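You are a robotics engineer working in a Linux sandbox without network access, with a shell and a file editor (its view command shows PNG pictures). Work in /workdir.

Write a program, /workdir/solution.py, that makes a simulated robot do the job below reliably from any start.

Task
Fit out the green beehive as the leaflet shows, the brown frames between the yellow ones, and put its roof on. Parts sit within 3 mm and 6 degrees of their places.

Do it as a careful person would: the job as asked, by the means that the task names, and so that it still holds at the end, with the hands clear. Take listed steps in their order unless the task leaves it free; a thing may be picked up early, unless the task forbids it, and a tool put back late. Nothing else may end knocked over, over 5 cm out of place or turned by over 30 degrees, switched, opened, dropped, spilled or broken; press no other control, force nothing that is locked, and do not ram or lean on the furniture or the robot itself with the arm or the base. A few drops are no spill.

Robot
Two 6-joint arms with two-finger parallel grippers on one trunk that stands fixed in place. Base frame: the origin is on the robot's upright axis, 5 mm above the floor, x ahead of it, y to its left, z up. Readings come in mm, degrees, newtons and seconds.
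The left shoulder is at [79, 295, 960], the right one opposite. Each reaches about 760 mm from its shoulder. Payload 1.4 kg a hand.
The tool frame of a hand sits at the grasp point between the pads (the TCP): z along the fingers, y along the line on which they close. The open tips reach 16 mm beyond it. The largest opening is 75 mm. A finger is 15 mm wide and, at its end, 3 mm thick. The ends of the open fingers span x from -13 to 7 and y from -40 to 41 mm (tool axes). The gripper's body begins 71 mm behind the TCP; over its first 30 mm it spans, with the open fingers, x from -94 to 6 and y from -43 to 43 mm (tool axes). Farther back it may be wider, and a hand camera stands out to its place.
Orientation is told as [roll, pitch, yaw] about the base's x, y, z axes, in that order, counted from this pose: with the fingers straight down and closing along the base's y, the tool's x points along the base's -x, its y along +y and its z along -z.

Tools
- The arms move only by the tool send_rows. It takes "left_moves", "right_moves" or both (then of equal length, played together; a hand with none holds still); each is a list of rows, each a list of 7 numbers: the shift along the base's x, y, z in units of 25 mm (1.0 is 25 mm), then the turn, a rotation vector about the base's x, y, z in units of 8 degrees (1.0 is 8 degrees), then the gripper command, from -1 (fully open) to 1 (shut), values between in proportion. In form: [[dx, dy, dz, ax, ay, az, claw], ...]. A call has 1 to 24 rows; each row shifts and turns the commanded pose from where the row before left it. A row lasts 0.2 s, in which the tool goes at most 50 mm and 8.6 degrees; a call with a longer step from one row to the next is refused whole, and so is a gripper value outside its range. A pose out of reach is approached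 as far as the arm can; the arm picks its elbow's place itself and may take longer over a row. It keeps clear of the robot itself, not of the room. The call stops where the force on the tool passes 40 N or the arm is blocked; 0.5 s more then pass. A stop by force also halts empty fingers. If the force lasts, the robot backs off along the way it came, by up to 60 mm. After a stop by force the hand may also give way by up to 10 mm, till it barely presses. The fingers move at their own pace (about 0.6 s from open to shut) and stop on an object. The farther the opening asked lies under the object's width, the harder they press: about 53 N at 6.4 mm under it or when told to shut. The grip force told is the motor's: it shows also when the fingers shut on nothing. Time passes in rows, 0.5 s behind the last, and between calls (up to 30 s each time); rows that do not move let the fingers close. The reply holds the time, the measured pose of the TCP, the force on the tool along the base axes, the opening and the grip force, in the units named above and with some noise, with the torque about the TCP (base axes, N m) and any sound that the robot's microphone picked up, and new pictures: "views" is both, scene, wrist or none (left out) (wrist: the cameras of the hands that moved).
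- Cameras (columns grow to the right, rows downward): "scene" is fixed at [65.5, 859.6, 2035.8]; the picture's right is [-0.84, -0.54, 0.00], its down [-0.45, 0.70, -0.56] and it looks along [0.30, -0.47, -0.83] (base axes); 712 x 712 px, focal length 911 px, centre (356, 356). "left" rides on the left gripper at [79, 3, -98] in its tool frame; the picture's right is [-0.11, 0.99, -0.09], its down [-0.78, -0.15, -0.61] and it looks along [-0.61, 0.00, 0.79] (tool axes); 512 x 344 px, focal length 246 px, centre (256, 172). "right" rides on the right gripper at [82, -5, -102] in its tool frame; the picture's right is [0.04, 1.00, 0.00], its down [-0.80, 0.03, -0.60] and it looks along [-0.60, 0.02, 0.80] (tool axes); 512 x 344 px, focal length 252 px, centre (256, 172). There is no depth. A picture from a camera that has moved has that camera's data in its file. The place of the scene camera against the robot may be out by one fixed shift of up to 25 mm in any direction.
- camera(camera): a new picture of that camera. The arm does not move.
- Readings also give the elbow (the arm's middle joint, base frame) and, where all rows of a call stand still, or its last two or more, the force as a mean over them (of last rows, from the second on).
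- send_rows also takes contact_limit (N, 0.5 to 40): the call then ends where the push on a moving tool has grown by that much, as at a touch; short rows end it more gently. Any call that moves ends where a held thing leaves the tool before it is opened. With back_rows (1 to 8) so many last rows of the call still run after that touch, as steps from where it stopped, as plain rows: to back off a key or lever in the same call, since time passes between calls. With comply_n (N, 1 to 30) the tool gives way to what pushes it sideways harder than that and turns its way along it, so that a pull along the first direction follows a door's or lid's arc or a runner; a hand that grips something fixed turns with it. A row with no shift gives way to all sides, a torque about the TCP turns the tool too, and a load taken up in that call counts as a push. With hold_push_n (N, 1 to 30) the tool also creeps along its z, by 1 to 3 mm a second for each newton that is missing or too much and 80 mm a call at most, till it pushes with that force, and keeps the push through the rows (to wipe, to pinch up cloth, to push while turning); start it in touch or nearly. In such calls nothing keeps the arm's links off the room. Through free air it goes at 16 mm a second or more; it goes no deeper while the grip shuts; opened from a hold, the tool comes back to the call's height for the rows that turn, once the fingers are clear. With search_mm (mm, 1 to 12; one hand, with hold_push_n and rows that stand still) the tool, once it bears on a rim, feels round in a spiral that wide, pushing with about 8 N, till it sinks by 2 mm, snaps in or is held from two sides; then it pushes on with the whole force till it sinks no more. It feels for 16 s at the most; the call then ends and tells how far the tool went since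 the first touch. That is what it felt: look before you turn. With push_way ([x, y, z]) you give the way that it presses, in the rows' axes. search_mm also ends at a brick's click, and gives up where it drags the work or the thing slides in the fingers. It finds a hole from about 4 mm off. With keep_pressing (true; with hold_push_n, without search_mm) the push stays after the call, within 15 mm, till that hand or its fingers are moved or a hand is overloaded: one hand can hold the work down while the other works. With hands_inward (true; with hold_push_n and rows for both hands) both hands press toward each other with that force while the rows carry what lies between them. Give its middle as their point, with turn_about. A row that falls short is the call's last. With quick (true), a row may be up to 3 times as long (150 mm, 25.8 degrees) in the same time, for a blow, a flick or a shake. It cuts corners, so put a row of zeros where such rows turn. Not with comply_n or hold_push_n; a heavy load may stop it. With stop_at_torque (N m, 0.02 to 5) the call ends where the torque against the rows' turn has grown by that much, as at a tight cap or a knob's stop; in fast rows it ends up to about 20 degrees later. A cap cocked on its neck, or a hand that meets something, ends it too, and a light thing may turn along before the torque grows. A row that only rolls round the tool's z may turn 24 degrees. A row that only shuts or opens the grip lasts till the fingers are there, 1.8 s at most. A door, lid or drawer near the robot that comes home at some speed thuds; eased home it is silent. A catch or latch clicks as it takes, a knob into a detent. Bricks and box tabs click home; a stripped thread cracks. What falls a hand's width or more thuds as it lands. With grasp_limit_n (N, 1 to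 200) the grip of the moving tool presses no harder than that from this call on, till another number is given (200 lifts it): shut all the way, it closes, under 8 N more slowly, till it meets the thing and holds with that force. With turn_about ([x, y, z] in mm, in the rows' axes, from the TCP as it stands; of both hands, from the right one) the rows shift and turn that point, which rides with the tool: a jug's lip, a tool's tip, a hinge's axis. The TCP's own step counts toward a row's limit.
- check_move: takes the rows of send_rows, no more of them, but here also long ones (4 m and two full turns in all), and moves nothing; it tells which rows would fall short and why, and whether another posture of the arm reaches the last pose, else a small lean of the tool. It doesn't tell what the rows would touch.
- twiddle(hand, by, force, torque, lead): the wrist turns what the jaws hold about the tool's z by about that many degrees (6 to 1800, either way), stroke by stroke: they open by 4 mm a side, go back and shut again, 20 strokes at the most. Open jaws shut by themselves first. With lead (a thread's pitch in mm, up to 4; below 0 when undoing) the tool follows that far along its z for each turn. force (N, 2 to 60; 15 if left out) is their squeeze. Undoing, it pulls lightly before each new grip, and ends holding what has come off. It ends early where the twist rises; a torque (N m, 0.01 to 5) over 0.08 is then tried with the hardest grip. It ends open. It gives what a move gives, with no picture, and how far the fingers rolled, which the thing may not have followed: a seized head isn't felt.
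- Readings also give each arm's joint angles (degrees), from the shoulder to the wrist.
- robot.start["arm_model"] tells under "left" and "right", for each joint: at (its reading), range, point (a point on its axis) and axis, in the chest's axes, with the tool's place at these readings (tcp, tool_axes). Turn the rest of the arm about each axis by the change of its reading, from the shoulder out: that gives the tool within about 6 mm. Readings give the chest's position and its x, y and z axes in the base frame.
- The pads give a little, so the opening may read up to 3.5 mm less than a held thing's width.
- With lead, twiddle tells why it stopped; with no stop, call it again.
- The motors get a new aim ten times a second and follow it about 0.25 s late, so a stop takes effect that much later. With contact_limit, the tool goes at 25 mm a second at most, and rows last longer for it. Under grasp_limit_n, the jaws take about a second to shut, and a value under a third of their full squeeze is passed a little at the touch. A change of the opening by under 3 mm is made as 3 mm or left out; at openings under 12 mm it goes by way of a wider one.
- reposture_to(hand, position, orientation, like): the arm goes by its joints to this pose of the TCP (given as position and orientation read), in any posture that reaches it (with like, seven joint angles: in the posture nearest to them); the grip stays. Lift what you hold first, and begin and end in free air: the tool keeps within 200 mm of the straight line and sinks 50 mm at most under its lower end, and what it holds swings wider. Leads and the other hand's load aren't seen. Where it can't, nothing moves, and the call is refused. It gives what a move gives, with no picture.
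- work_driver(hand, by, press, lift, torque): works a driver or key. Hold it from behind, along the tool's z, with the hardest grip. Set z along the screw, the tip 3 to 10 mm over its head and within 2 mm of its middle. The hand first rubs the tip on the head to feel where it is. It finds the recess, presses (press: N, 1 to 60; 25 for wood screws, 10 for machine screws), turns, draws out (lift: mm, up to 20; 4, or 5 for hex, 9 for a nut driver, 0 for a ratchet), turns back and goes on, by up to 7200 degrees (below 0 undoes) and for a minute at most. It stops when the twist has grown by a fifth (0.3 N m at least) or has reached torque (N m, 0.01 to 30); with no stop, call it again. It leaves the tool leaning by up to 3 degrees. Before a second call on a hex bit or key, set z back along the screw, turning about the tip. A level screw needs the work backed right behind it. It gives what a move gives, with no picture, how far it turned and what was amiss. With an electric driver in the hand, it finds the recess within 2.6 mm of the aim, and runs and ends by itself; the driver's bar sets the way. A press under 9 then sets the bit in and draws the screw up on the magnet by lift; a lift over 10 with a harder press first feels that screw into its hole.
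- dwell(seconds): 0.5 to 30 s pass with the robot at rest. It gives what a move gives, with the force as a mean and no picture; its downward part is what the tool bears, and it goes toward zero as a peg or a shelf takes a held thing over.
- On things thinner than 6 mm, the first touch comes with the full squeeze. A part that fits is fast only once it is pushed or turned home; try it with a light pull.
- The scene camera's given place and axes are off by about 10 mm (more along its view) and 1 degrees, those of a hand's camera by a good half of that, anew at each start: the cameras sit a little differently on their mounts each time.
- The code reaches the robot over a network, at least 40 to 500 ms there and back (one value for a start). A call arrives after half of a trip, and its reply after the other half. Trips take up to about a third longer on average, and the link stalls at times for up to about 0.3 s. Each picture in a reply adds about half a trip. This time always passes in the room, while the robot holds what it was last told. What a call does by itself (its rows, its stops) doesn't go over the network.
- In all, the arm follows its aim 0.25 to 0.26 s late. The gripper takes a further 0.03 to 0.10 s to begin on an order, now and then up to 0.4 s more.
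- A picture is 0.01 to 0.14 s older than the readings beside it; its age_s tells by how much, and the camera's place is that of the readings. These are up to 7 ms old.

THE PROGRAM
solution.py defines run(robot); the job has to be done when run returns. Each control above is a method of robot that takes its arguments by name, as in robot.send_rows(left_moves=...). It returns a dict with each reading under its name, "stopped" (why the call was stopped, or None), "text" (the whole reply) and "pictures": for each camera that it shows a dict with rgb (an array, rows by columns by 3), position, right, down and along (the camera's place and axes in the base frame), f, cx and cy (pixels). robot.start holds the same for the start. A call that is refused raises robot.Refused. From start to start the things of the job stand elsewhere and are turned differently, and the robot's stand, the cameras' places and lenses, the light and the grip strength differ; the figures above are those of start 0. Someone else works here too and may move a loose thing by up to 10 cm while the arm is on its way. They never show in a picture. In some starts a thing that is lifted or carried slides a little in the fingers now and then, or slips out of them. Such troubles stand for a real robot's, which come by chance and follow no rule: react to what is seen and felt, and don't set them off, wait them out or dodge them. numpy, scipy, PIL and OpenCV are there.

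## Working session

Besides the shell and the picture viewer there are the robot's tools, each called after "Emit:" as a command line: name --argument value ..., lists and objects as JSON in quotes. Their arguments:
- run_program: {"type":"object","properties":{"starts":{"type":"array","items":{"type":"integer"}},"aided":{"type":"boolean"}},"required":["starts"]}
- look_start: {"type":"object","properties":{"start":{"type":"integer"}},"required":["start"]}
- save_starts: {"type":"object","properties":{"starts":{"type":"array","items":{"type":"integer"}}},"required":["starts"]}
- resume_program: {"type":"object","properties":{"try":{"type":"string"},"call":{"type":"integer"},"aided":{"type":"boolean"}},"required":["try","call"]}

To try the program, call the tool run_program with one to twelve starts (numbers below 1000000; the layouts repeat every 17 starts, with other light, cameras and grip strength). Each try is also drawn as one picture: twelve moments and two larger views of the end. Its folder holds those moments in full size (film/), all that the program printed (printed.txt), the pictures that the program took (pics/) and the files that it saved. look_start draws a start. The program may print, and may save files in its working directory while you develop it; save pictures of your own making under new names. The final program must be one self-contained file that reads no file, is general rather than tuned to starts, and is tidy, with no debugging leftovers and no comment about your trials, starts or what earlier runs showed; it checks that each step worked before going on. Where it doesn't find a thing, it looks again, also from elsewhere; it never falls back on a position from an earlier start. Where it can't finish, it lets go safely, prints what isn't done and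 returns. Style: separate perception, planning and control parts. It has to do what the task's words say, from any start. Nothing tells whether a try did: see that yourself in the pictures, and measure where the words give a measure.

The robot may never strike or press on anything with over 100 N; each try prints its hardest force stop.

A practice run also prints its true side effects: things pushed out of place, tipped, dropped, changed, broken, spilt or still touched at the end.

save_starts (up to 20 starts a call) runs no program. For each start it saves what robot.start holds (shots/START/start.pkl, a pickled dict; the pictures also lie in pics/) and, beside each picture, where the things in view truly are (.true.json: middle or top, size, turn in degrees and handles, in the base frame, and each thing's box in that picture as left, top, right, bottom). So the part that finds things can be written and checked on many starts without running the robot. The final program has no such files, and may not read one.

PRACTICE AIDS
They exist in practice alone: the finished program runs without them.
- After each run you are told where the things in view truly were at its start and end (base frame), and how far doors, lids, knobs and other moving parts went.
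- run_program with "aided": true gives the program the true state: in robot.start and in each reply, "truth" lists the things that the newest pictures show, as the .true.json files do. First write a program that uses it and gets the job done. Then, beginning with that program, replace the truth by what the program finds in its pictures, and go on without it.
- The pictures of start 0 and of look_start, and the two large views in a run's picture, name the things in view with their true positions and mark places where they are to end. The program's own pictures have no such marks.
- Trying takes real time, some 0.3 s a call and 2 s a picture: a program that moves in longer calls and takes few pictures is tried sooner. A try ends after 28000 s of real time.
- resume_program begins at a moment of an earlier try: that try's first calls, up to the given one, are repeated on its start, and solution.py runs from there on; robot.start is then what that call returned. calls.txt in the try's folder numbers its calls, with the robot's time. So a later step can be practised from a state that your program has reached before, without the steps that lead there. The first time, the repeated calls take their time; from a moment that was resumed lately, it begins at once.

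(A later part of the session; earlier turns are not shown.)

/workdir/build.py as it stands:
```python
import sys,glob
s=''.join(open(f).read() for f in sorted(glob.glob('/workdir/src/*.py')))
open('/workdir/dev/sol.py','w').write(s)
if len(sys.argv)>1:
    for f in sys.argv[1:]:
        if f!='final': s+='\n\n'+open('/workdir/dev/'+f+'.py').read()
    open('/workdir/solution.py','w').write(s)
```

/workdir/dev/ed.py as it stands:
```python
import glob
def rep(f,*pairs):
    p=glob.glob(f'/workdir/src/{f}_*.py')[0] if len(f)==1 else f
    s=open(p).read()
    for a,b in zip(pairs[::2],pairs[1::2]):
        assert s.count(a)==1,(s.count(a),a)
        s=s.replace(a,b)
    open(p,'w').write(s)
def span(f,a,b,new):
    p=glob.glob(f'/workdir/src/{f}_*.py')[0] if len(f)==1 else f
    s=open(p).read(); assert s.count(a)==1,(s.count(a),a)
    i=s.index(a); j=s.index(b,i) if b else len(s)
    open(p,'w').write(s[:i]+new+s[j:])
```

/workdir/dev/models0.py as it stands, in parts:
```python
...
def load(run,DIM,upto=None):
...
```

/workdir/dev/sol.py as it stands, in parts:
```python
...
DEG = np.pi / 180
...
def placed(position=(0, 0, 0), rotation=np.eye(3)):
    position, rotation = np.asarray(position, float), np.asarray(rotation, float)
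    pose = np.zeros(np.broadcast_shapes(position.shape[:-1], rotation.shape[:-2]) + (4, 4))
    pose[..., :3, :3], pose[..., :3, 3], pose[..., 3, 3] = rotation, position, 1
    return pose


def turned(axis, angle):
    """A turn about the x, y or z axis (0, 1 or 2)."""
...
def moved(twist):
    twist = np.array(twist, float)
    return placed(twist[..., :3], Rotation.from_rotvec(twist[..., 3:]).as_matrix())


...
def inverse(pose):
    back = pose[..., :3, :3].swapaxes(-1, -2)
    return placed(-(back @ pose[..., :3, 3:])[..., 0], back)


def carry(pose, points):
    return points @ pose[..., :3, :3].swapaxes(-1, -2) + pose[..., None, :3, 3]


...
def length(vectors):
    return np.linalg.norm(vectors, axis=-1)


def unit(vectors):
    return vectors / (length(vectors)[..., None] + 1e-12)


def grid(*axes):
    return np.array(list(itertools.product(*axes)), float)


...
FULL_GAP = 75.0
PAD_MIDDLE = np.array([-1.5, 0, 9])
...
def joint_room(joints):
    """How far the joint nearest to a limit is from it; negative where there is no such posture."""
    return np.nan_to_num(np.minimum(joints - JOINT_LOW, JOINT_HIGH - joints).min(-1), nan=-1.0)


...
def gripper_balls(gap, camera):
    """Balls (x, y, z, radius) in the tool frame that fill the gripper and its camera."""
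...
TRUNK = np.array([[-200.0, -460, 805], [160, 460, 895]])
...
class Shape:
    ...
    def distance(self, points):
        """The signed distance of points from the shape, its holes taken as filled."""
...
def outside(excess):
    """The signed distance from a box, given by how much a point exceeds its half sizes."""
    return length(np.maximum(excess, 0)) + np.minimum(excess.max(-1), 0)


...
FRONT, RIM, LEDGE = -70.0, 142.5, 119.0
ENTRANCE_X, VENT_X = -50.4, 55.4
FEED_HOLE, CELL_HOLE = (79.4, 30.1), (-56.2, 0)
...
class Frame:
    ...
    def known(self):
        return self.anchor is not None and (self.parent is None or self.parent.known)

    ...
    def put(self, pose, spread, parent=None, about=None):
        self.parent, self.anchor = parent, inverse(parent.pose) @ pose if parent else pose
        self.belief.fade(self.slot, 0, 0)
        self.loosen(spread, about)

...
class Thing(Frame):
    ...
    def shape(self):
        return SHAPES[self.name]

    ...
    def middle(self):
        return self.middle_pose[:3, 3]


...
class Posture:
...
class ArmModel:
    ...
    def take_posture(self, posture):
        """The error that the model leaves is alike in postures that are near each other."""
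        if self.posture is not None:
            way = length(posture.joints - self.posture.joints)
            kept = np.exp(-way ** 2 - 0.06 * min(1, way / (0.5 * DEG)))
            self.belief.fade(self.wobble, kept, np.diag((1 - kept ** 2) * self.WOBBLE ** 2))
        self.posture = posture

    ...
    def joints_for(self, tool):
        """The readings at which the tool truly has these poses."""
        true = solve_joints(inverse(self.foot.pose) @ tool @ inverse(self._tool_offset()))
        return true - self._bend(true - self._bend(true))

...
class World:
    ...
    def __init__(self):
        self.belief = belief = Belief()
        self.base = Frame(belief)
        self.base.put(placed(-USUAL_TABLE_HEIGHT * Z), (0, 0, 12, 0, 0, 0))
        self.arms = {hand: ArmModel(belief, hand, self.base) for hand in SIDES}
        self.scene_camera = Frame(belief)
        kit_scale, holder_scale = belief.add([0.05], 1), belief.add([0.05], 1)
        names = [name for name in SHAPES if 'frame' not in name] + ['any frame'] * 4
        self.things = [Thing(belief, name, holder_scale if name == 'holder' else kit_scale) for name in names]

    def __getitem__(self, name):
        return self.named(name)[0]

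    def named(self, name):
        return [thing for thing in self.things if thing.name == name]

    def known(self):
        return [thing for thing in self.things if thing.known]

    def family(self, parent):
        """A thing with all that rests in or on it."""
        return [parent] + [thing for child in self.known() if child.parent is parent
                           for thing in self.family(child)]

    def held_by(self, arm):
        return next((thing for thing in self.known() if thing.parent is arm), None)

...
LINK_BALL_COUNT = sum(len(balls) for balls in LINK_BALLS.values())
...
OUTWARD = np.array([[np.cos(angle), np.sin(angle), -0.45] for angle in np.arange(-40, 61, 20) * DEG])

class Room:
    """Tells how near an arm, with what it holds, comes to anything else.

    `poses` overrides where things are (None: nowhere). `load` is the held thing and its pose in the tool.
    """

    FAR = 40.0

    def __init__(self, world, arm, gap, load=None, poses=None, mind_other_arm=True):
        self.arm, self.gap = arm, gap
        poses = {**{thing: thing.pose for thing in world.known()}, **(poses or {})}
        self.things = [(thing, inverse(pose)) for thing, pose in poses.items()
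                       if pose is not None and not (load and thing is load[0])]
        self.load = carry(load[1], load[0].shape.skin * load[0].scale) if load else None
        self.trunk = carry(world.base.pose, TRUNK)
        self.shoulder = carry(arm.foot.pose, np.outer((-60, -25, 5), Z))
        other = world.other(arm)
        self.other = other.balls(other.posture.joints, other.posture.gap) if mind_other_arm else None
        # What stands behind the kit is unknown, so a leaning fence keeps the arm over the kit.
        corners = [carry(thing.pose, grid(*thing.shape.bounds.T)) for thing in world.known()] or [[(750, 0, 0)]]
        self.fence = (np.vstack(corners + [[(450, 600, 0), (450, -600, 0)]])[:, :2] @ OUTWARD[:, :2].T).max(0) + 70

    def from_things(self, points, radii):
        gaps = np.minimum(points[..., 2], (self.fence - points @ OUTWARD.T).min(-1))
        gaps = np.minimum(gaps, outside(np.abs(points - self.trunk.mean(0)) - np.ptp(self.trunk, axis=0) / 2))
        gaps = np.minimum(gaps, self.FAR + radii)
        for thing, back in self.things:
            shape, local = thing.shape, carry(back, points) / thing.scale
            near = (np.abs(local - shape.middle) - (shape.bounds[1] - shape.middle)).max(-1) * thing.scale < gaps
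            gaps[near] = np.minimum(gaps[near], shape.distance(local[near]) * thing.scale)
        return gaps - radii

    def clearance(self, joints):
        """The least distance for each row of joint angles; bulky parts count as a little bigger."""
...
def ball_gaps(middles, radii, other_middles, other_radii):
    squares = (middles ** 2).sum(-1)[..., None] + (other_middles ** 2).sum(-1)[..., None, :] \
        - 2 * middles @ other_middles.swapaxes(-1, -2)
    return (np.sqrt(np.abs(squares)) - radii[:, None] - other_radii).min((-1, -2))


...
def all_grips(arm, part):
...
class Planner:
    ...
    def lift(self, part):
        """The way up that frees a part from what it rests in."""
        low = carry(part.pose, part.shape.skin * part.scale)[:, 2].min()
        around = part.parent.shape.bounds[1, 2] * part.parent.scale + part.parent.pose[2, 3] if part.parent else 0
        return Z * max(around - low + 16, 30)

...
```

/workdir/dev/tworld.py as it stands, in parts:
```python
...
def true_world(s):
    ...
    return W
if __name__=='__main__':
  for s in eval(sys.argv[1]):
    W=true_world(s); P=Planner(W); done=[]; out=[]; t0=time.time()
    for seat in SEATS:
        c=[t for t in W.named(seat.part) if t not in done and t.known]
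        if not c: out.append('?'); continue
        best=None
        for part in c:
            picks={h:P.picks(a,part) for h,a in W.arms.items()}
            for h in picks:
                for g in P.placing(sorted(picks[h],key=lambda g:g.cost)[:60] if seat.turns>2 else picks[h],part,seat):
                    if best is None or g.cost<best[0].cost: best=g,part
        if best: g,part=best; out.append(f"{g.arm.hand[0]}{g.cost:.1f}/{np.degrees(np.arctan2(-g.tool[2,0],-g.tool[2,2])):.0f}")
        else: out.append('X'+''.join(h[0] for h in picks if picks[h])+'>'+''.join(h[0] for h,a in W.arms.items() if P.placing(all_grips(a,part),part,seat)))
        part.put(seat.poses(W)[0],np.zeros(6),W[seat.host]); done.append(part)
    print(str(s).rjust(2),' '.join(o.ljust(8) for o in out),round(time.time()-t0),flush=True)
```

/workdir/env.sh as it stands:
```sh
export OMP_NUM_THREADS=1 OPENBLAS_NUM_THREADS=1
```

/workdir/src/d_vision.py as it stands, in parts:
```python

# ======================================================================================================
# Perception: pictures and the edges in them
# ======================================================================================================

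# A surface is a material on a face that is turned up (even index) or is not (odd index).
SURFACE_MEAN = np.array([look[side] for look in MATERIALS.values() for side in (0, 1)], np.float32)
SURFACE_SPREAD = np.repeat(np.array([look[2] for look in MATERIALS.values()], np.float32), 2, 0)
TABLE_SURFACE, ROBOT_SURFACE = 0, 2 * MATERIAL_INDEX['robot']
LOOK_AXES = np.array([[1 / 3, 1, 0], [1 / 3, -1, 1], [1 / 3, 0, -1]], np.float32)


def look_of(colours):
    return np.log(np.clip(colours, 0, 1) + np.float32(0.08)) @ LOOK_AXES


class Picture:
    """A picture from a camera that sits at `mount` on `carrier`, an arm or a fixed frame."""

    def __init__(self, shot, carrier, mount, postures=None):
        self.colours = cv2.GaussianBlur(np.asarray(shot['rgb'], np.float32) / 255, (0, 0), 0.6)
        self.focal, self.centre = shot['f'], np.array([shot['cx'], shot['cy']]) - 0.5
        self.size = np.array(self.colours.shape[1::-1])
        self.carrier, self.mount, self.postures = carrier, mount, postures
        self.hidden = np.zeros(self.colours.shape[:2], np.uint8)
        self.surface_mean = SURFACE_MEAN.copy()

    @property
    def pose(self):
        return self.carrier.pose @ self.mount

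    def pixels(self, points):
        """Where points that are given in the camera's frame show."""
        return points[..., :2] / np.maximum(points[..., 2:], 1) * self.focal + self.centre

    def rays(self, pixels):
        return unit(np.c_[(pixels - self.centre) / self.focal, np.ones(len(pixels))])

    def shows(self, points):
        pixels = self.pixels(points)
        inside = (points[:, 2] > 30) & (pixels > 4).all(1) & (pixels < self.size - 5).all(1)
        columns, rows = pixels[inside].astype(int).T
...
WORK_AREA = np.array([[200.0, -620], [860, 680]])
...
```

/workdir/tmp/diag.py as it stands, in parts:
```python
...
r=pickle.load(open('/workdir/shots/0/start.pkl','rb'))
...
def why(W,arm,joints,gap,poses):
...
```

View /workdir/tmp/lay.png

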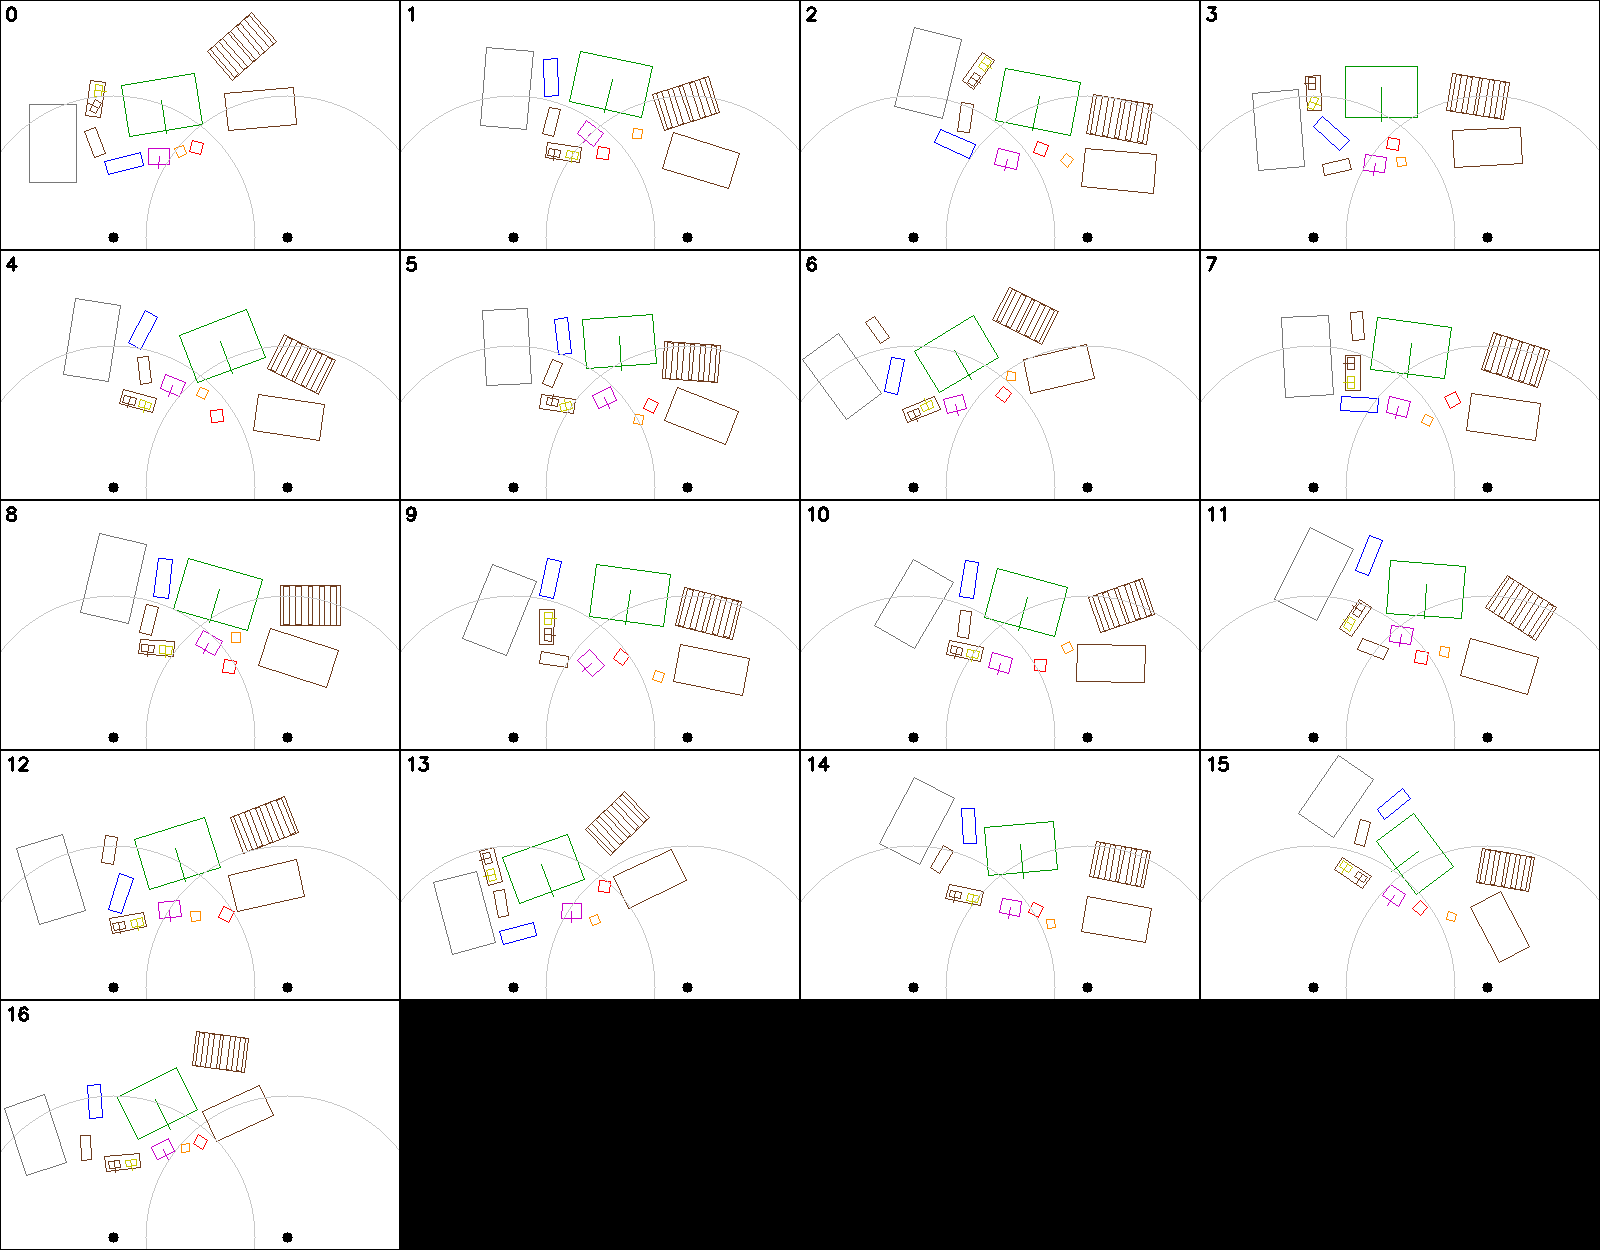

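```bash
cd /workdir && . ./env.sh && cat >> tmp/diag.py <<'EOF'
def diagpick(s):
    W=true_world(s); P=Planner(W)
    for part in W.named('brood frame')+W.named('honey frame')+W.named('excluder'):
        print(s,part.name,part.middle.round(),P.lift(part))
        for h,arm in W.arms.items():
            res=[]
            for g in all_grips(arm,part):
                q=arm.joints_for(placed(np.outer([0,.5,1],P.lift(part)))@part.pose@g.tool)
                if joint_room(q).min()>3*DEG:
                    room=Room(W,arm,g.width+6,poses={part:None},mind_other_arm=False); res.append((room.clearance(q).min(),g,q[0]))
            res.sort(key=lambda r:-r[0])
            for c,g,q in res[:1]: print('  ',h,len(res),g.tool[:3,3].round(),g.tool[:3,2].round(2),(q/DEG).round(),why(W,arm,q,g.width+6,{part:None}))
if __name__=='__main__' and len(sys.argv)>2:
    for s in eval(sys.argv[2]): diagpick(s)
EOF
sed -i '/^for j in r/d' tmp/diag.py; python tmp/diag.py "[(1,9),(9,9),(15,9),(11,13),(11,9)]" "[6,16]"
```

```text
== 1 honey frame scale 1.032520325203252
left [  0. -29. 112.] [ 0.    0.53 -0.85] [-26.  61.  39.  48.   7.  12.] hive 0.4 ball [ 5. 15.  0.] r2 all 0.4
left [  0.  29. 112.] [ 0.   -0.53 -0.85] [-26.  61.  39.  48.   7.  12.] hive 0.4 ball [ 5. 15.  0.] r2 all 0.4
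left [  0.   7. 111.] [ 0.   -0.59 -0.81] [-25.  64.  34.  46.   8.  11.] hive -0.1 ball [ 4. 15. -6.] r3 all -0.1
right [  0. -31. 109.] [ 0.    0.83 -0.56] [ 42.  70.  30.  37. -42. -38.] hive -2.0 ball [  4.  16. -13.] r4 all -2.0
right [  0.  31. 109.] [ 0.   -0.83 -0.56] [ 42.  70.  30.  37. -42. -38.] hive -2.0 ball [  4.  16. -13.] r4 all -2.0
right [  0. -31. 108.] [ 0.    0.87 -0.5 ] [ 42.  66.  43.  26. -45. -35.] hive -2.3 ball [  4.  16. -13.] r4 all -2.3
== 9 honey frame scale 1.048780487804878
left [  0. -29. 113.] [ 0.    0.53 -0.85] [-34.  59.  39.  52.  13.  23.] hive 0.5 ball [ 5. 15.  0.] r2 all 0.5
left [  0.  29. 113.] [ 0.   -0.53 -0.85] [-34.  59.  39.  52.  13.  23.] hive 0.5 ball [ 5. 15. -0.] r2 all 0.5
left [  0.   7. 113.] [ 0.   -0.59 -0.81] [-34.  62.  35.  49.  15.  21.] hive -0.0 ball [ 4. 15. -6.] r3 all -0.0
right [  0. -29. 113.] [ 0.    0.53 -0.85] [ 34.  62.  33.  59. -21. -38.] hive 0.5 ball [ 5. 15.  0.] r2 all 0.5
right [  0.  29. 113.] [ 0.   -0.53 -0.85] [ 34.  62.  33.  59. -21. -38.] hive 0.5 ball [ 5. 15.  0.] r2 all 0.5
right [  0. -30. 113.] [ 0.    0.59 -0.81] [ 35.  56.  47.  49. -23. -37.] hive -0.0 ball [ 4. 15. -6.] r3 all -0.0
== 15 honey frame scale 0.926829268292683
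left [  0. -26. 101.] [ 0.    0.53 -0.85] [-27.  68.  30.  52. -14. -22.] hive -0.5 ball [ 5. 14.  0.] r2 all -0.5
left [  0.  26. 101.] [ 0.   -0.53 -0.85] [-27.  68.  30.  52. -14. -22.] hive -0.5 ball [ 5. 14.  0.] r2 all -0.5
left [  0.  27. 100.] [ 0.   -0.59 -0.81] [-27.  60.  47.  39. -16. -22.] hive -0.5 ball [ 5. 14.  0.] r2 all -0.5
== 11 roof scale 1.0528455284552845
left [-25.   0.  55.] [ 0.98  0.   -0.17] [-21.  68.  40.  11. -70. -28.] hive -6.3 ball [  91.    1. -106.] r22 all -6.3
left [25.  0. 55.] [-0.98  0.   -0.17] [-21.  68.  40.  11. -70. -28.] hive -6.3 ball [  91.    1. -106.] r22 all -6.3
left [-25.   0.  55.] [ 0.99  0.   -0.1 ] [-21.  66.  49.  -7. -72. -18.] hive -11.6 ball [  91.    1. -106.] r22 all -11.6
right [-20.   0.  63.] [ 0.64  0.   -0.77] [   5.   65.   30.   77.   40. -102.] crown board 15.5 ball [-6. 13. 15.] r1 all 15.5
right [20.  0. 63.] [-0.64  0.   -0.77] [   5.   65.   30.   77.   40. -102.] crown board 15.5 ball [-6. 13. 15.] r1 all 15.5
right [ 5.  0. 63.] [-0.64  0.   -0.77] [   7.   66.   28.   77.   39. -104.] crown board 15.5 ball [-6. 13. 15.] r1 all 15.5
== 11 honey frame scale 1.0528455284552845
left [  0. -29. 114.] [ 0.    0.53 -0.85] [-33.  62.  35.  54.  15.  25.] hive 0.5 ball [ 5. 15.  0.] r2 all 0.5
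left [  0.  29. 114.] [ 0.   -0.53 -0.85] [-33.  62.  35.  54.  15.  25.] hive 0.5 ball [ 5. 15.  0.] r2 all 0.5
left [  0.   7. 113.] [ 0.   -0.59 -0.81] [-32.  66.  30.  51.  16.  23.] hive -0.0 ball [ 4. 15. -6.] r3 all -0.0
right [  0. -30. 113.] [ 0.    0.59 -0.81] [ 35.  62.  37.  51. -21. -33.] hive -0.0 ball [ 4. 15. -6.] r3 all -0.0
right [  0.  30. 113.] [ 0.   -0.59 -0.81] [ 35.  62.  37.  51. -21. -33.] hive -0.0 ball [ 4. 15. -6.] r3 all -0.0
right [  0. -30. 113.] [ 0.    0.64 -0.77] [ 36.  56.  49.  41. -24. -33.] hive -0.4 ball [ 4. 15. -6.] r3 all -0.4
6 brood frame [ 619. -154.   71.] [  0.     0.   109.87]
   left 55 [  0. -30. 101.] [ 0.    0.9  -0.44] [-42.  65.  56.  -5.  14.   7.] brood frame 6.8 ball [  2.  19. -30.] r7 all 6.8
   right 69 [  0. -28. 105.] [ 0.    0.64 -0.77] [ 22.  51.  65.  35. -29. -42.] brood frame 11.2 ball [ 4. 15. -6.] r3 all 11.2
6 brood frame [ 636. -121.   71.] [  0.     0.   109.87]
   left 60 [  0.  30. 102.] [ 0.   -0.87 -0.5 ] [-39.  64.  54.   1.  10.   6.] brood frame 8.3 ball [  3. -17. -21.] r5 all 8.3
   right 62 [  0.  29. 104.] [ 0.   -0.74 -0.67] [ 27.  55.  61.  30. -37. -42.] brood frame 10.7 ball [  4. -15. -13.] r4 all 10.7
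6 honey frame [669. -55.  71.] [  0.     0.   109.87]
   left 64 [  0. -12. 100.] [ 0.   -0.95 -0.31] [-31.  69.  54. -17.   4.   2.] honey frame 3.0 ball [ -0.  21. -40.] r9 all 3.0
   right 47 [  0. -12. 100.] [ 0.   -0.95 -0.31] [ 32.  72.  45.   5. -54. -28.] honey frame 3.0 ball [ -0.  21. -40.] r9 all 3.0
6 honey frame [686. -22.  71.] [  0.     0.   109.87]
   left 64 [ 0. 38. 99.] [ 0.    0.97 -0.24] [-27.  77.  42. -16.   0.   0.] honey frame 0.6 ball [ -0. -21. -40.] r9 all 0.6
   right 20 [ 0. -9. 97.] [ 0.    1.   -0.03] [ 37.  83.  42. -30. -64.  -5.] hive -8.6 ball [ -44.    0. -138.] r36 all -8.6
6 excluder [653. -88.  66.] [  0.     0.   120.21]
   left 61 [  0.  30. 112.] [ 0.   -0.87 -0.5 ] [-35.  62.  58.  -1.   7.   4.] honey frame 10.5 ball [  3.  14. -21.] r5 all 10.5
   right 55 [  0.  30. 112.] [ 0.   -0.87 -0.5 ] [ 31.  59.  61.  18. -48. -40.] honey frame 10.5 ball [  3.  14. -21.] r5 all 10.5
16 brood frame [708.   0.  68.] [  0.     0.   105.97]
   left 57 [  0. -11.  95.] [ 0.   -0.97 -0.24] [-29.  72.  48. -16.  21.   6.] brood frame -0.1 ball [ -0. -20. -40.] r9 all -0.1
   right 41 [ 0.  9. 95.] [ 0.   -0.97 -0.24] [ 33.  73.  46. -12. -39. -12.] brood frame -0.1 ball [ -0. -20. -40.] r9 all -0.1
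16 brood frame [704. -35.  68.] [  0.     0.   105.97]
   left 46 [ 0. 29. 96.] [ 0.   -0.93 -0.37] [-33.  67.  52.  -5.  24.  11.] brood frame 4.3 ball [  2.  18. -30.] r7 all 4.3
   right 58 [ 0. 29. 97.] [ 0.   -0.9  -0.44] [ 30.  63.  54.   3. -33. -19.] brood frame 6.2 ball [  2.  18. -30.] r7 all 6.2
16 honey frame [ 696. -106.   68.] [  0.     0.   105.97]
   left 23 [ 0. 30. 95.] [ 0.   -0.98 -0.17] [-40.  77.  41. -18.  33.   7.] rack 0.3 ball [  3. -16. -21.] r5 all 0.3
   right 66 [ 0. 28. 99.] [ 0.   -0.79 -0.62] [ 23.  58.  56.  17. -23. -19.] honey frame 9.1 ball [  4. -15. -13.] r4 all 9.1
16 honey frame [ 692. -141.   68.] [  0.     0.   105.97]
   left 8 [ 0. 54. 95.] [ 0.   -0.98 -0.17] [-44.  78.  40. -16.  37.   8.] rack -2.5 ball [  5. -14.   0.] r2 all -2.5
   right 67 [ 0. 28. 99.] [ 0.   -0.74 -0.67] [ 19.  56.  57.  21. -19. -18.] honey frame 9.7 ball [  4.  15. -13.] r4 all 9.7
16 excluder [700. -70.  63.] [  0.     0.   116.09]
   left 36 [  0.  30. 105.] [ 0.   -0.97 -0.24] [-37.  70.  52. -17.  29.   8.] rack 2.5 ball [  3. -14. -21.] r5 all 2.5
   right 61 [  0.  29. 108.] [ 0.   -0.87 -0.5 ] [ 27.  59.  60.   5. -29. -19.] brood frame 9.7 ball [  3.  14. -21.] r5 all 9.7
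```

```bash
cd /workdir && . ./env.sh && cd dev && python - <<'EOF'
from ed import *
span('e',"class Room:","    def from_things",'''class Room:
    """Tells how near an arm, with what it holds, comes to anything else.

    `poses` overrides where things are (None: nowhere). `load` is the held thing and its pose in the tool.
    In transit the other arm counts too, and the height over the table counts only in part, which keeps
    the way above things that somebody may have moved.
    """

    FAR = 40.0

    def __init__(self, world, arm, gap, load=None, poses=None, in_transit=False):
        self.arm, self.gap = arm, gap
        poses = {**{thing: thing.pose for thing in world.known()}, **(poses or {})}
        self.things = [(thing, inverse(pose)) for thing, pose in poses.items()
                       if pose is not None and not (load and thing is load[0])]
        self.load = carry(load[1], load[0].skin) if load else None
        self.trunk = carry(world.base.pose, TRUNK)
        self.shoulder = carry(arm.foot.pose, np.outer((-60, -25, 5), Z))
        other = world.other(arm)
        self.other = other.balls(other.posture.joints, other.posture.gap) if in_transit else None
        self.height_share = 0.25 if in_transit else 1
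        # What stands behind the kit is unknown, so a leaning fence keeps the arm over the kit.
        self.fence = (np.vstack([world.table, (450, 600), (450, -600)]) @ OUTWARD[:, :2].T).max(0) + 70

''')
rep('e',"np.minimum(points[..., 2], (self.fence","np.minimum(points[..., 2] * self.height_share, (self.fence")
rep('c',"""for name in names]

""","""for name in names]
        self.table = np.array([[450.0, 0]])  # corners of what is known to be table, since things stood on it

""",'''    def held_by(''','''    def note_table(self):
        corners = [carry(thing.pose, thing.corners)[:, :2] for thing in self.known() if thing.parent is None]
        self.table = cv2.convexHull(np.vstack(corners + [self.table]).astype(np.float32))[:, 0]

    def held_by(''','''    @property
    def middle_pose(self):''','''    @property
    def corners(self):
        return grid(*self.shape.bounds.T) * self.scale

    @property
    def middle_pose(self):''')
span('e',"""# ======================================================================================================
# Planning: the leaflet's steps""",None,'''# ======================================================================================================
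# Planning: the leaflet's steps
# ======================================================================================================

@dataclass
class Seat:
    """Where a part belongs on its host, and the straight way in."""
    part: str
    host: str
    place: tuple
    gates: tuple  # at these distances before its place, the part enters a narrow opening
    way_out: tuple = (0, 0, 1)

    def pose(self, world):
        host = world[self.host]
        return host.pose @ placed(np.multiply(self.place, host.scale))

    def exit(self, world):
        """From its place to where the part is clear of its host."""
        host = world[self.host]
        return host.pose[:3, :3] @ self.way_out * (self.gates[0] * host.scale + 16)


SEATS = [
    Seat('landing board', 'hive', (ENTRANCE_X, FRONT - 26, 8), (32.3,), way_out=(0, -1, 0)),
    Seat('entrance slide', 'hive', (ENTRANCE_X, FRONT - 2.7, 21), (38,)),
    Seat('vent slide', 'hive', (VENT_X, FRONT - 2.7, 21), (38,)),
    Seat('feeder', 'hive', (79.3, 0, 49), (93.5, 23.5, 6.7)),
    Seat('float', 'feeder', (0, 0, 3), (90, 80.7)),
    Seat('excluder', 'hive', (40.3, 0, 15.5), (127, 103.5, 23.5, 6.7)),
    Seat('brood frame', 'hive', (-21.9, 0, 26.8), (115.7, 23.5, 6.7)),
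    Seat('brood frame', 'hive', (-56, 0, 26.8), (115.7, 23.5, 6.7)),
    Seat('honey frame', 'hive', (12.2, 0, 26.8), (115.7, 23.5, 6.7)),
    Seat('honey frame', 'hive', (-90, 0, 26.8), (115.7, 23.5, 6.7)),
    Seat('crown board', 'hive', (0, 0, 135), (7.5,)),
    Seat('feed bung', 'crown board', FEED_HOLE + (-1,), (8,)),
    Seat('cell plug', 'crown board', CELL_HOLE + (-1,), (8,)),
    Seat('roof', 'hive', (0, 0, 130), (12.5,)),
]


# ======================================================================================================
# Planning: grasps and regrasps
# ======================================================================================================

@dataclass
class Pinch:
    """A place at which the pads can hold a part, the line on which they close, and the width there."""
    point: tuple
    across: np.ndarray
    width: float
    cost: float = 0.0


@dataclass
class Handling:
    """How a part can be held, at how many headings it is alike, its newtons, and whether it stands safely."""
    pinches: list
    headings: int
    weight: float
    stands: bool = True

    @property
    def turns(self):
        return turned(2, np.arange(self.headings) * 2 * np.pi / self.headings)


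def bar_pinches(top, width):
    return [Pinch((0, y, top - 4.5), X, width, abs(y) / 25) for y in (0, -22, 22, -45, 45)] \\
        + [Pinch((0, y, top - 6.8), Z, 13.6, 6) for y in (-58, 58)]


SLIDE_PINCHES = [Pinch((0, -14, 52), X, 13.4), Pinch((0, 0, 51), X, 40, 1.5), Pinch((0, 0, 12), X, 40, 1.5),
                 Pinch((0, 0, 9), Y, 4.1, 0.5), Pinch((0, -10, 53), Y, 23.9, 0.5)]
HANDLING = {
    'landing board': Handling([Pinch((0, -21, 17.5), X, 29.2), Pinch((0, -21.2, 16), Y, 9.6, 1)], 1, 0.2),
    'entrance slide': Handling(SLIDE_PINCHES, 1, 0.15, stands=False),
    'vent slide': Handling(SLIDE_PINCHES, 1, 0.15, stands=False),
    'feeder': Handling([Pinch((22.2, y, 72), X, 2, abs(y) / 30) for y in (-15, 0, 15)], 2, 0.5),
    'float': Handling([Pinch((0, 0, 67), turned(2, angle * DEG)[:3, 0], 11.8) for angle in range(0, 180, 15)], 2, 0.15),
    'excluder': Handling(bar_pinches(117, 12.3), 2, 0.4, stands=False),
    'brood frame': Handling(bar_pinches(106, 18), 2, 0.5, stands=False),
    'honey frame': Handling(bar_pinches(106, 18), 2, 0.5, stands=False),
    'crown board': Handling([Pinch((0, 0, 19.5), X, 43.5), Pinch((0, 0, 19.5), Y, 15.3)], 1, 1),
    'feed bung': Handling([Pinch((0, 0, 19), X, 39.3)], 24, 0.15),
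    'cell plug': Handling([Pinch((0, 0, 19), X, 30.5)], 24, 0.1),
    'roof': Handling([Pinch((x, 0, 52.5), Y, 16, x / 10) for x in (0, 15)], 2, 2),
}


@dataclass
class Grip:
    """A hand at a part: the tool's pose in the part's frame, and the width between the pads."""
    arm: ArmModel
    tool: np.ndarray
    width: float
    cost: float = 0.0


@dataclass
class Move:
    """Take the part with `grip` and bring it to `pose`: into its seat, onto the table, or to the taker."""
    part: Thing
    grip: Grip
    pose: np.ndarray
    cost: float
    seat: Seat = None
    taker: Grip = None


def all_grips(arm, part):
    grips = []
    for pinch in HANDLING[part.name].pinches:
        for across in (pinch.across, -pinch.across):
            down = -Z if abs(across[2]) < 0.5 else Y
            upright = placed(np.multiply(pinch.point, part.scale), np.c_[np.cross(across, down), across, down])
            grips += [Grip(arm, tool, pinch.width * part.scale, pinch.cost)
                      for tool in upright @ turned(1, np.arange(-180, 180, 4) * DEG) @ placed(-PAD_MIDDLE)]
    balls = {width: gripper_balls(width + 6, arm.camera_mount[:3, 3]) for width in {grip.width for grip in grips}}
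    return [grip for grip in grips if (part.shape.distance(carry(grip.tool, balls[grip.width][:, :3]) / part.scale)
                                       * part.scale > balls[grip.width][:, 3]).all()]


def backed_off(tools, distance=45, rising=1.0):
    """Where open fingers are after they have left a part backward and upward, along their pads."""
    up = Z - tools[..., :3, 1] * tools[..., 2:3, 1]
    return placed(distance * unit(rising * up - 0.8 * tools[..., :3, 2])) @ tools


def posture_cost(joints):
    room = joint_room(joints) / DEG
    return np.where(room > 3, np.maximum(0, 16 - room) ** 2 / 50, np.inf)


def cheapest(options, count):
    return sorted(options, key=lambda option: option.cost)[:count]


def varied(grips, count):
    """The cheapest grips, without those that are much like a cheaper one."""
    chosen = []
    for grip in cheapest(grips, 600):
        if all(other.arm is not grip.arm or np.abs((other.tool - grip.tool) / (0.1, 0.1, 0.1, 10)).max() > 1
               for other in chosen[:count]):
            chosen.append(grip)
    return chosen[:count]


class Planner:
    """Chooses the hand and the grip for a part, and a regrasp where no one grip will do."""

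    REGRASP_COST = 5.0
    SET_DOWN = 30 * Z

    def __init__(self, world):
        self.world = world
        self.random = np.random.default_rng(0)

    def next_move(self, parts, seat):
        """The best Move toward the seat for one of the parts, or None."""
        givers = {part: self._givers(part) for part in parts}
        moves = [move for part in parts for move in self._into_seat(givers[part], part, seat)]
        if not moves or cheapest(moves, 1)[0].cost > self.REGRASP_COST + 4:
            part = min(parts, key=lambda part: min((grip.cost for grip in givers[part]), default=np.inf))
            grips = [grip for arm in self.world.arms.values() for grip in all_grips(arm, part)]
            takers = [replace(move.grip, cost=move.cost) for move in self._into_seat(grips, part, seat)]
            moves += self._regrasps(part, givers[part], takers)
            if takers and not moves:
                moves = self._regrasps(part, givers[part], list(self.random.permutation(grips)[:30]))
        return min(moves, key=lambda move: move.cost, default=None)

    def lift(self, part):
        """The way up that frees a part from what it rests in."""
        low = carry(part.pose, part.skin)[:, 2].min()
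        tops = [carry(host.pose, host.corners)[:, 2].max() for host in self.world.known()
                if part in self.world.family(host)[1:]]
        return Z * max(max(tops, default=0) - low + 16, 40)

    def opening(self, grip, part):
        """The gap at which the fingers have the most room, beside the part and beside its neighbours."""
        joints = grip.arm.joints_for(np.array([backed_off(part.pose @ grip.tool, way) for way in (0, 12, 30)]))
        gaps = np.minimum(grip.width + np.array([5, 8, 12, 16, 22]), FULL_GAP)
        return max(gaps, key=lambda gap: min((gap - grip.width) / 2, 1 + np.nanmin(
            Room(self.world, grip.arm, gap, poses={part: None}).clearance(joints), initial=Room.FAR)))

    def _rate(self, grips, part, pose, way_out):
        """For each grip: the cost of moving the part between `pose` and `way_out`, and its best heading."""
        turns = HANDLING[part.name].turns
        tools = pose @ turns[:, None] @ np.array([grip.tool for grip in grips])
        costs = np.full(tools.shape[:2], np.inf)
        for arm, width in {(grip.arm, grip.width) for grip in grips}:
            some = np.array([grip.arm is arm and grip.width == width for grip in grips])
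            costs[:, some] = self._rate_tools(arm, width, tools[:, some].reshape(-1, 4, 4), part,
                                              way_out).reshape(len(turns), -1)
        return [(grip, grip.cost + cost, turn) for grip, cost, turn in zip(grips, costs.min(0), turns[costs.argmin(0)])
                if np.isfinite(cost)]

    def _rate_tools(self, arm, width, tools, part, way_out):
        shares = np.linspace(0, 1, 2 + int(length(way_out) / 45))
        joints = arm.joints_for(np.concatenate([placed(shares[:, None, None] * way_out) @ tools, [backed_off(tools)]]))
        costs = posture_cost(joints).max(0)
        some = np.isfinite(costs)
        if some.any():
            room = Room(self.world, arm, width + 3, poses={part: None})
            gaps = room.clearance(joints[:, some].reshape(-1, 6)).reshape(len(joints), -1)
            costs[some] += np.where(gaps.min(0) > -0.3, np.maximum(0, 6 - gaps.min(0)) ** 2 / 8, np.inf) \\
                + np.maximum(0, 15 - gaps[-2:].min(0)) / 8
        looking_down = -(tools @ arm.camera_mount)[:, 2, 2]
        return costs + 2 * (0.8 - np.minimum(looking_down, 0.8)) ** 2

    def _givers(self, part):
        """The grips with which the part can be taken from where it is."""
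        if isinstance(part.parent, ArmModel):
            return [Grip(part.parent, inverse(part.local_pose), part.parent.posture.gap + 1)]
        grips = [grip for arm in self.world.arms.values() for grip in all_grips(arm, part)]
        return [replace(grip, tool=turn @ grip.tool, cost=cost)
                for grip, cost, turn in self._rate(grips, part, part.pose, self.lift(part))]

    def _into_seat(self, grips, part, seat):
        pose = seat.pose(self.world)
        return [Move(part, grip, pose @ turn, cost, seat)
                for grip, cost, turn in grips and self._rate(grips, part, pose, seat.exit(self.world))]

    def _regrasps(self, part, givers, takers):
        handling, moves = HANDLING[part.name], []
        givers, takers = ([grip for arm in self.world.arms.values()
                           for grip in varied([grip for grip in grips if grip.arm is arm], count)]
                          for grips, count in ((givers, 20), (takers, 2 + 20 // handling.headings)))
        takers = [replace(grip, tool=turn @ grip.tool) for grip in takers for turn in handling.turns]
        if givers and takers:
            moves = self._by_table(part, givers, takers) if handling.stands else []
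            moves = moves or [move for arm in self.world.arms.values() for move in self._by_hand(
                part, [grip for grip in givers if grip.arm is arm], [grip for grip in takers if grip.arm is not arm])]
        return moves

    @staticmethod
    def _reach(grips, poses):
        """The joint angles and their cost for each pose of a part (rows) and each grip (columns)."""
        joints = np.stack([grip.arm.joints_for(poses @ grip.tool) for grip in grips], 1)
        return joints, posture_cost(joints) + [grip.cost for grip in grips]

    def free_places(self, part):
        """Upright poses on the table that are clear of everything else, and how cramped each is."""
        world = self.world
        spots = grid(*(np.arange(low, high, 30) for low, high in WORK_AREA.T), [0])
        poses = placed(spots)[:, None] @ turned(2, np.arange(0, 360, 20) * DEG)
        poses = self.random.permutation(poses.reshape(-1, 4, 4))
        outline = grid(*np.linspace(*part.shape.bounds[:, :2], 7).T, [3]) * part.scale
        sides = unit(np.roll(world.table, -1, 0) - world.table) @ [[0, -1], [1, 0]]
        overhang = (carry(poses, part.corners)[..., :2] @ sides.T - (world.table * sides).sum(1)).max((1, 2))
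        poses, overhang = poses[overhang < 0.3 * part.shape.radius], overhang[overhang < 0.3 * part.shape.radius]
        gaps = np.full(len(poses), 60.0)
        for thing in set(world.known()) - {part}:
            local = carry(inverse(thing.middle_pose) @ poses, outline)
            gaps = np.minimum(gaps, outside(np.abs(local) - np.ptp(thing.corners, axis=0) / 2).min(1))
        return poses[gaps > 18][:2500], ((60 - gaps) / 30 + np.maximum(overhang, 0) / 20)[gaps > 18][:2500]

    def _by_table(self, part, givers, takers):
        poses, cramped = self.free_places(part)
        rough, moves = cramped + sum(self._reach(grips, poses)[1].min(1) for grips in (givers, takers)), []
        for i in np.argsort(rough)[:min(60, np.isfinite(rough).sum())]:
            giving, taking = (self._rate(grips, part, poses[i], self.SET_DOWN) for grips in (givers, takers))
            if giving and taking:
                grip, cost, turn = min(giving, key=lambda rated: rated[1])
                cost += min(rated[1] for rated in taking) + cramped[i] + self.REGRASP_COST
                moves.append(Move(part, grip, poses[i] @ turn, cost))
            if len(moves) == 8:
                break
        return moves

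    def _by_hand(self, part, givers, takers):
        """Hand-overs in the free air between the arms."""
        if not givers or not takers:
            return []
        draws = self.random.normal(size=(1500, 6)) * (35, 50, 30, 0.7, 0.7, 0) + (360, 0, 280, 0, 0, 0)
        poses = moved(draws) @ turned(2, self.random.uniform(0, 2 * np.pi, len(draws))) @ placed(-part.shape.middle)
        (giving, give_costs), (taking, take_costs) = self._reach(givers, poses), self._reach(takers, poses)
        moves = []
        for (g, giver), (t, taker) in itertools.product(enumerate(givers), enumerate(takers)):
            hands = [gripper_balls(grip.width + 12, grip.arm.camera_mount[:3, 3]) for grip in (giver, taker)]
            apart = ball_gaps(*(value for grip, balls in zip((giver, taker), hands)
                                for value in (carry(grip.tool, balls[:, :3]), 1.5 * balls[:, 3])))
            costs = give_costs[:, g] + take_costs[:, t] + length(draws[:, 3:]) + max(0, 15 - apart) / 4
            moves += [(costs[i], i, g, t) for i in np.argsort(costs)[:6] if apart > 2 and np.isfinite(costs[i])]
        for cost, i, g, t in sorted(moves)[:150]:
            if self._can_meet(part, poses[i], (givers[g], takers[t])):
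                return [Move(part, givers[g], poses[i], cost + self.REGRASP_COST, taker=takers[t])]
        return []

    def _can_meet(self, part, pose, grips):
        arms = []
        for grip in grips:
            joints = grip.arm.joints_for(np.array([backed_off(pose @ grip.tool, way, 0) for way in (0, 70)]))
            room = Room(self.world, grip.arm, grip.width + 12, (part, inverse(grip.tool)))
            if joint_room(joints).min() < 5 * DEG or room.clearance(joints).min() < 25:
                return False
            arms.append(grip.arm.balls(joints[0], grip.width + 12))
        return all(ball_gaps(middles[:LINK_BALL_COUNT], radii[:LINK_BALL_COUNT], *other) > 25
                   for (middles, radii), other in (arms, arms[::-1]))
''')
span('/workdir/dev/tworld.py',"if __name__",None,'''if __name__=='__main__':
  tilt=lambda g: f"{g.arm.hand[0]}{np.degrees(np.arctan2(-g.tool[2,0],-g.tool[2,2])):.0f}"
  for s in eval(sys.argv[1]):
    W=true_world(s); W.note_table(); P=Planner(W); done=[]; out=[]; t0=time.time()
    for seat in SEATS:
        c=[t for t in W.named(seat.part) if t not in done and t.known]; o=''
        if not c: out.append('?'); continue
        for k in range(4):
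            m=P.next_move(c,seat)
            if m is None: o+='XXX'; break
            c=[m.part]; o+=tilt(m.grip)
            if m.seat: o+=f'/{m.cost:.0f}'; break
            if m.taker:
                o+='H'; a=m.taker.arm; a.take_posture(Posture(a.joints_for(m.pose@m.taker.tool),m.taker.width-1)); m.part.put(m.pose,np.zeros(6),a)
            else: o+='T'; m.part.put(m.pose,np.zeros(6))
        out.append(o); part=c[0]
        part.put(seat.pose(W),np.zeros(6),W[seat.host]); done.append(part)
    print(str(s).rjust(2),' '.join(o.ljust(11) for o in out),round(time.time()-t0),flush=True)
''')
EOF
cd .. && python build.py && cat > tmp/tw.sh <<'EOF'
(python dev/tworld.py "range($1,$1+9)" > tmp/o1 2>&1 &  python dev/tworld.py "range($1+9,$1+17)" > tmp/o2 2>&1; wait; echo "   landing     entr        vent        feeder      float       excl        brood       brood       honey       honey       crown       bung        plug        roof"; cat tmp/o1 tmp/o2)
EOF
bash tmp/tw.sh 0
```

```text
   landing     entr        vent        feeder      float       excl        brood       brood       honey       honey       crown       bung        plug        roof
 0 r8Tr32/5    l8Hr124Hl-116Hr44/2 l48Hr-64Hl60/3 l32/1       l36/1       r64/8       r64/4       r72Hl24/0   r68Hl36/1   r72Hl28/2   r52/6       l32/3       l-20/1      l36/1       13
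 1 r28/6       l36/7       r40/3       l60/8       l-0Tr36/1   r48/3       r60/3       r64/5       r52/2       r60Hl44/4   r-0Tr44/1   r36/3       l44/4       l12Tr60/4   11
 2 r-4Tr32/1   XXX         l28Hr-88Hl44/2 r24/0       r44/2       r28/1       r36/1       r40/1       r32/1       r48/5       r-40/1      r-24/1      r-36/1      l24Tr44/2   10
 3 l-0Tl32/1   l44/2       l24Hr152Hl-24HXXX l44/1       r44/2       r52/4       r64/5       r68/10      r56/3       r56Hl24/2   r48/5       l44/4       l24/2       l-0Tr60Hl72/2 14
 4 r32/1       l40/7       l-44Hr-68Hl-52Hr-88H l20Tr32/1   r52/3       r36/2       r36/1       r36/1       r36/1       r32/4       l48/2       r32/3       r28/3       l52/3       11
 5 l32/1       l-0Hr-92Hl44/2 r-36Hl64/3  r60/6       l-0Tr32/1   r36/2       r40/2       r44/2       r40/1       r48/6       r-0Tr-0Tr-0Tr-0T r32/3       l36/4       l64/6       16
 6 r32/4       r40Hl-52/4  l-20Hr120Hl44/2 l36/1       l44/2       r64/8       r56/3       r60/3       r68Hl40/1   XXX         r48/2       l28/3       l-8/1       l24/0       10
 7 r28/11      l40/2       l40/2       r32/1       l28Tr28/1   r40/2       r48/2       r56/3       r44/2       r56Hl44/4   r-0Tr32/1   r-40/2      l32/3       l20Tr52/2   11
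 8 l32/1       l40/2       l40/2       l28Tr32/1   r40/5       r44/2       r52/2       r60/3       r48/2       r60Hl44/4   r40/1       r24/2       l40/3       l20Tr48/2   9
 9 l32/1       r48/3       r40/2       l24Tr28/1   r28/1       r36/2       r44/2       r48/2       r40/1       r52/8       r-40/1      r24/2       r32/3       l32Tr-40/1  8
10 l-0Tl32/1   l40/2       l40/2       l56/3       r40/2       r32/2       r40/2       r48/3       r32/1       r52/8       r-8Tr28/1   r16/2       r28/3       l12Tr56/5   9
11 r32/1       r56Hl64/3   l-52Hr48/2  l44Tr32/1   r32/1       r40/2       r44/2       r52/3       r40/2       r52/8       r-4Tr32/1   r32/3       r36/3       l44Hr68/3   9
12 l-0Tl32/1   l48Hr-60Hl68/3 l16Hr-84Hl44/2 l48/2       l52/3       r48/4       r52/3       r60/4       r52/3       r68Hl32/3   l40/1       l40/3       l-24/1      l32/1       12
13 l-4Tl32/3   l40/3       l44/3       l20/0       l20/0       r52/6       r64/5       r72Hl40/1   r60/4       r64Hl36/4   l32/1       l-20/2      l-0/1       l16/0       10
14 l-4Tl32/1   l44/3       r44/3       l28Tr28/1   l-4Tr28/1   r32/2       r36/1       r40/2       r36/1       r44/6       r-24Tr28/1  r-40/2      r28/4       l60/4       12
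15 l32/2       l44/3       l44/3       l60/9       l36/1       r68Hl44/3   r48Hl48/1   r8Hl116Hr36Hl-104H r40Hl64Hr72Hl36/1 r48Hl52/6   l48/2       r-8/2       r32/4       l52Tr24/0   16
16 l36/1       l-0Hr132Hl44/2 l-0Hr-112Hl44/2 l36/1       l40/1       r64/8       r72Hl28/0   XXX         r56/3       r72Hl28/3   l32/1       l-40/3      l-8/2       l28/0       11
```

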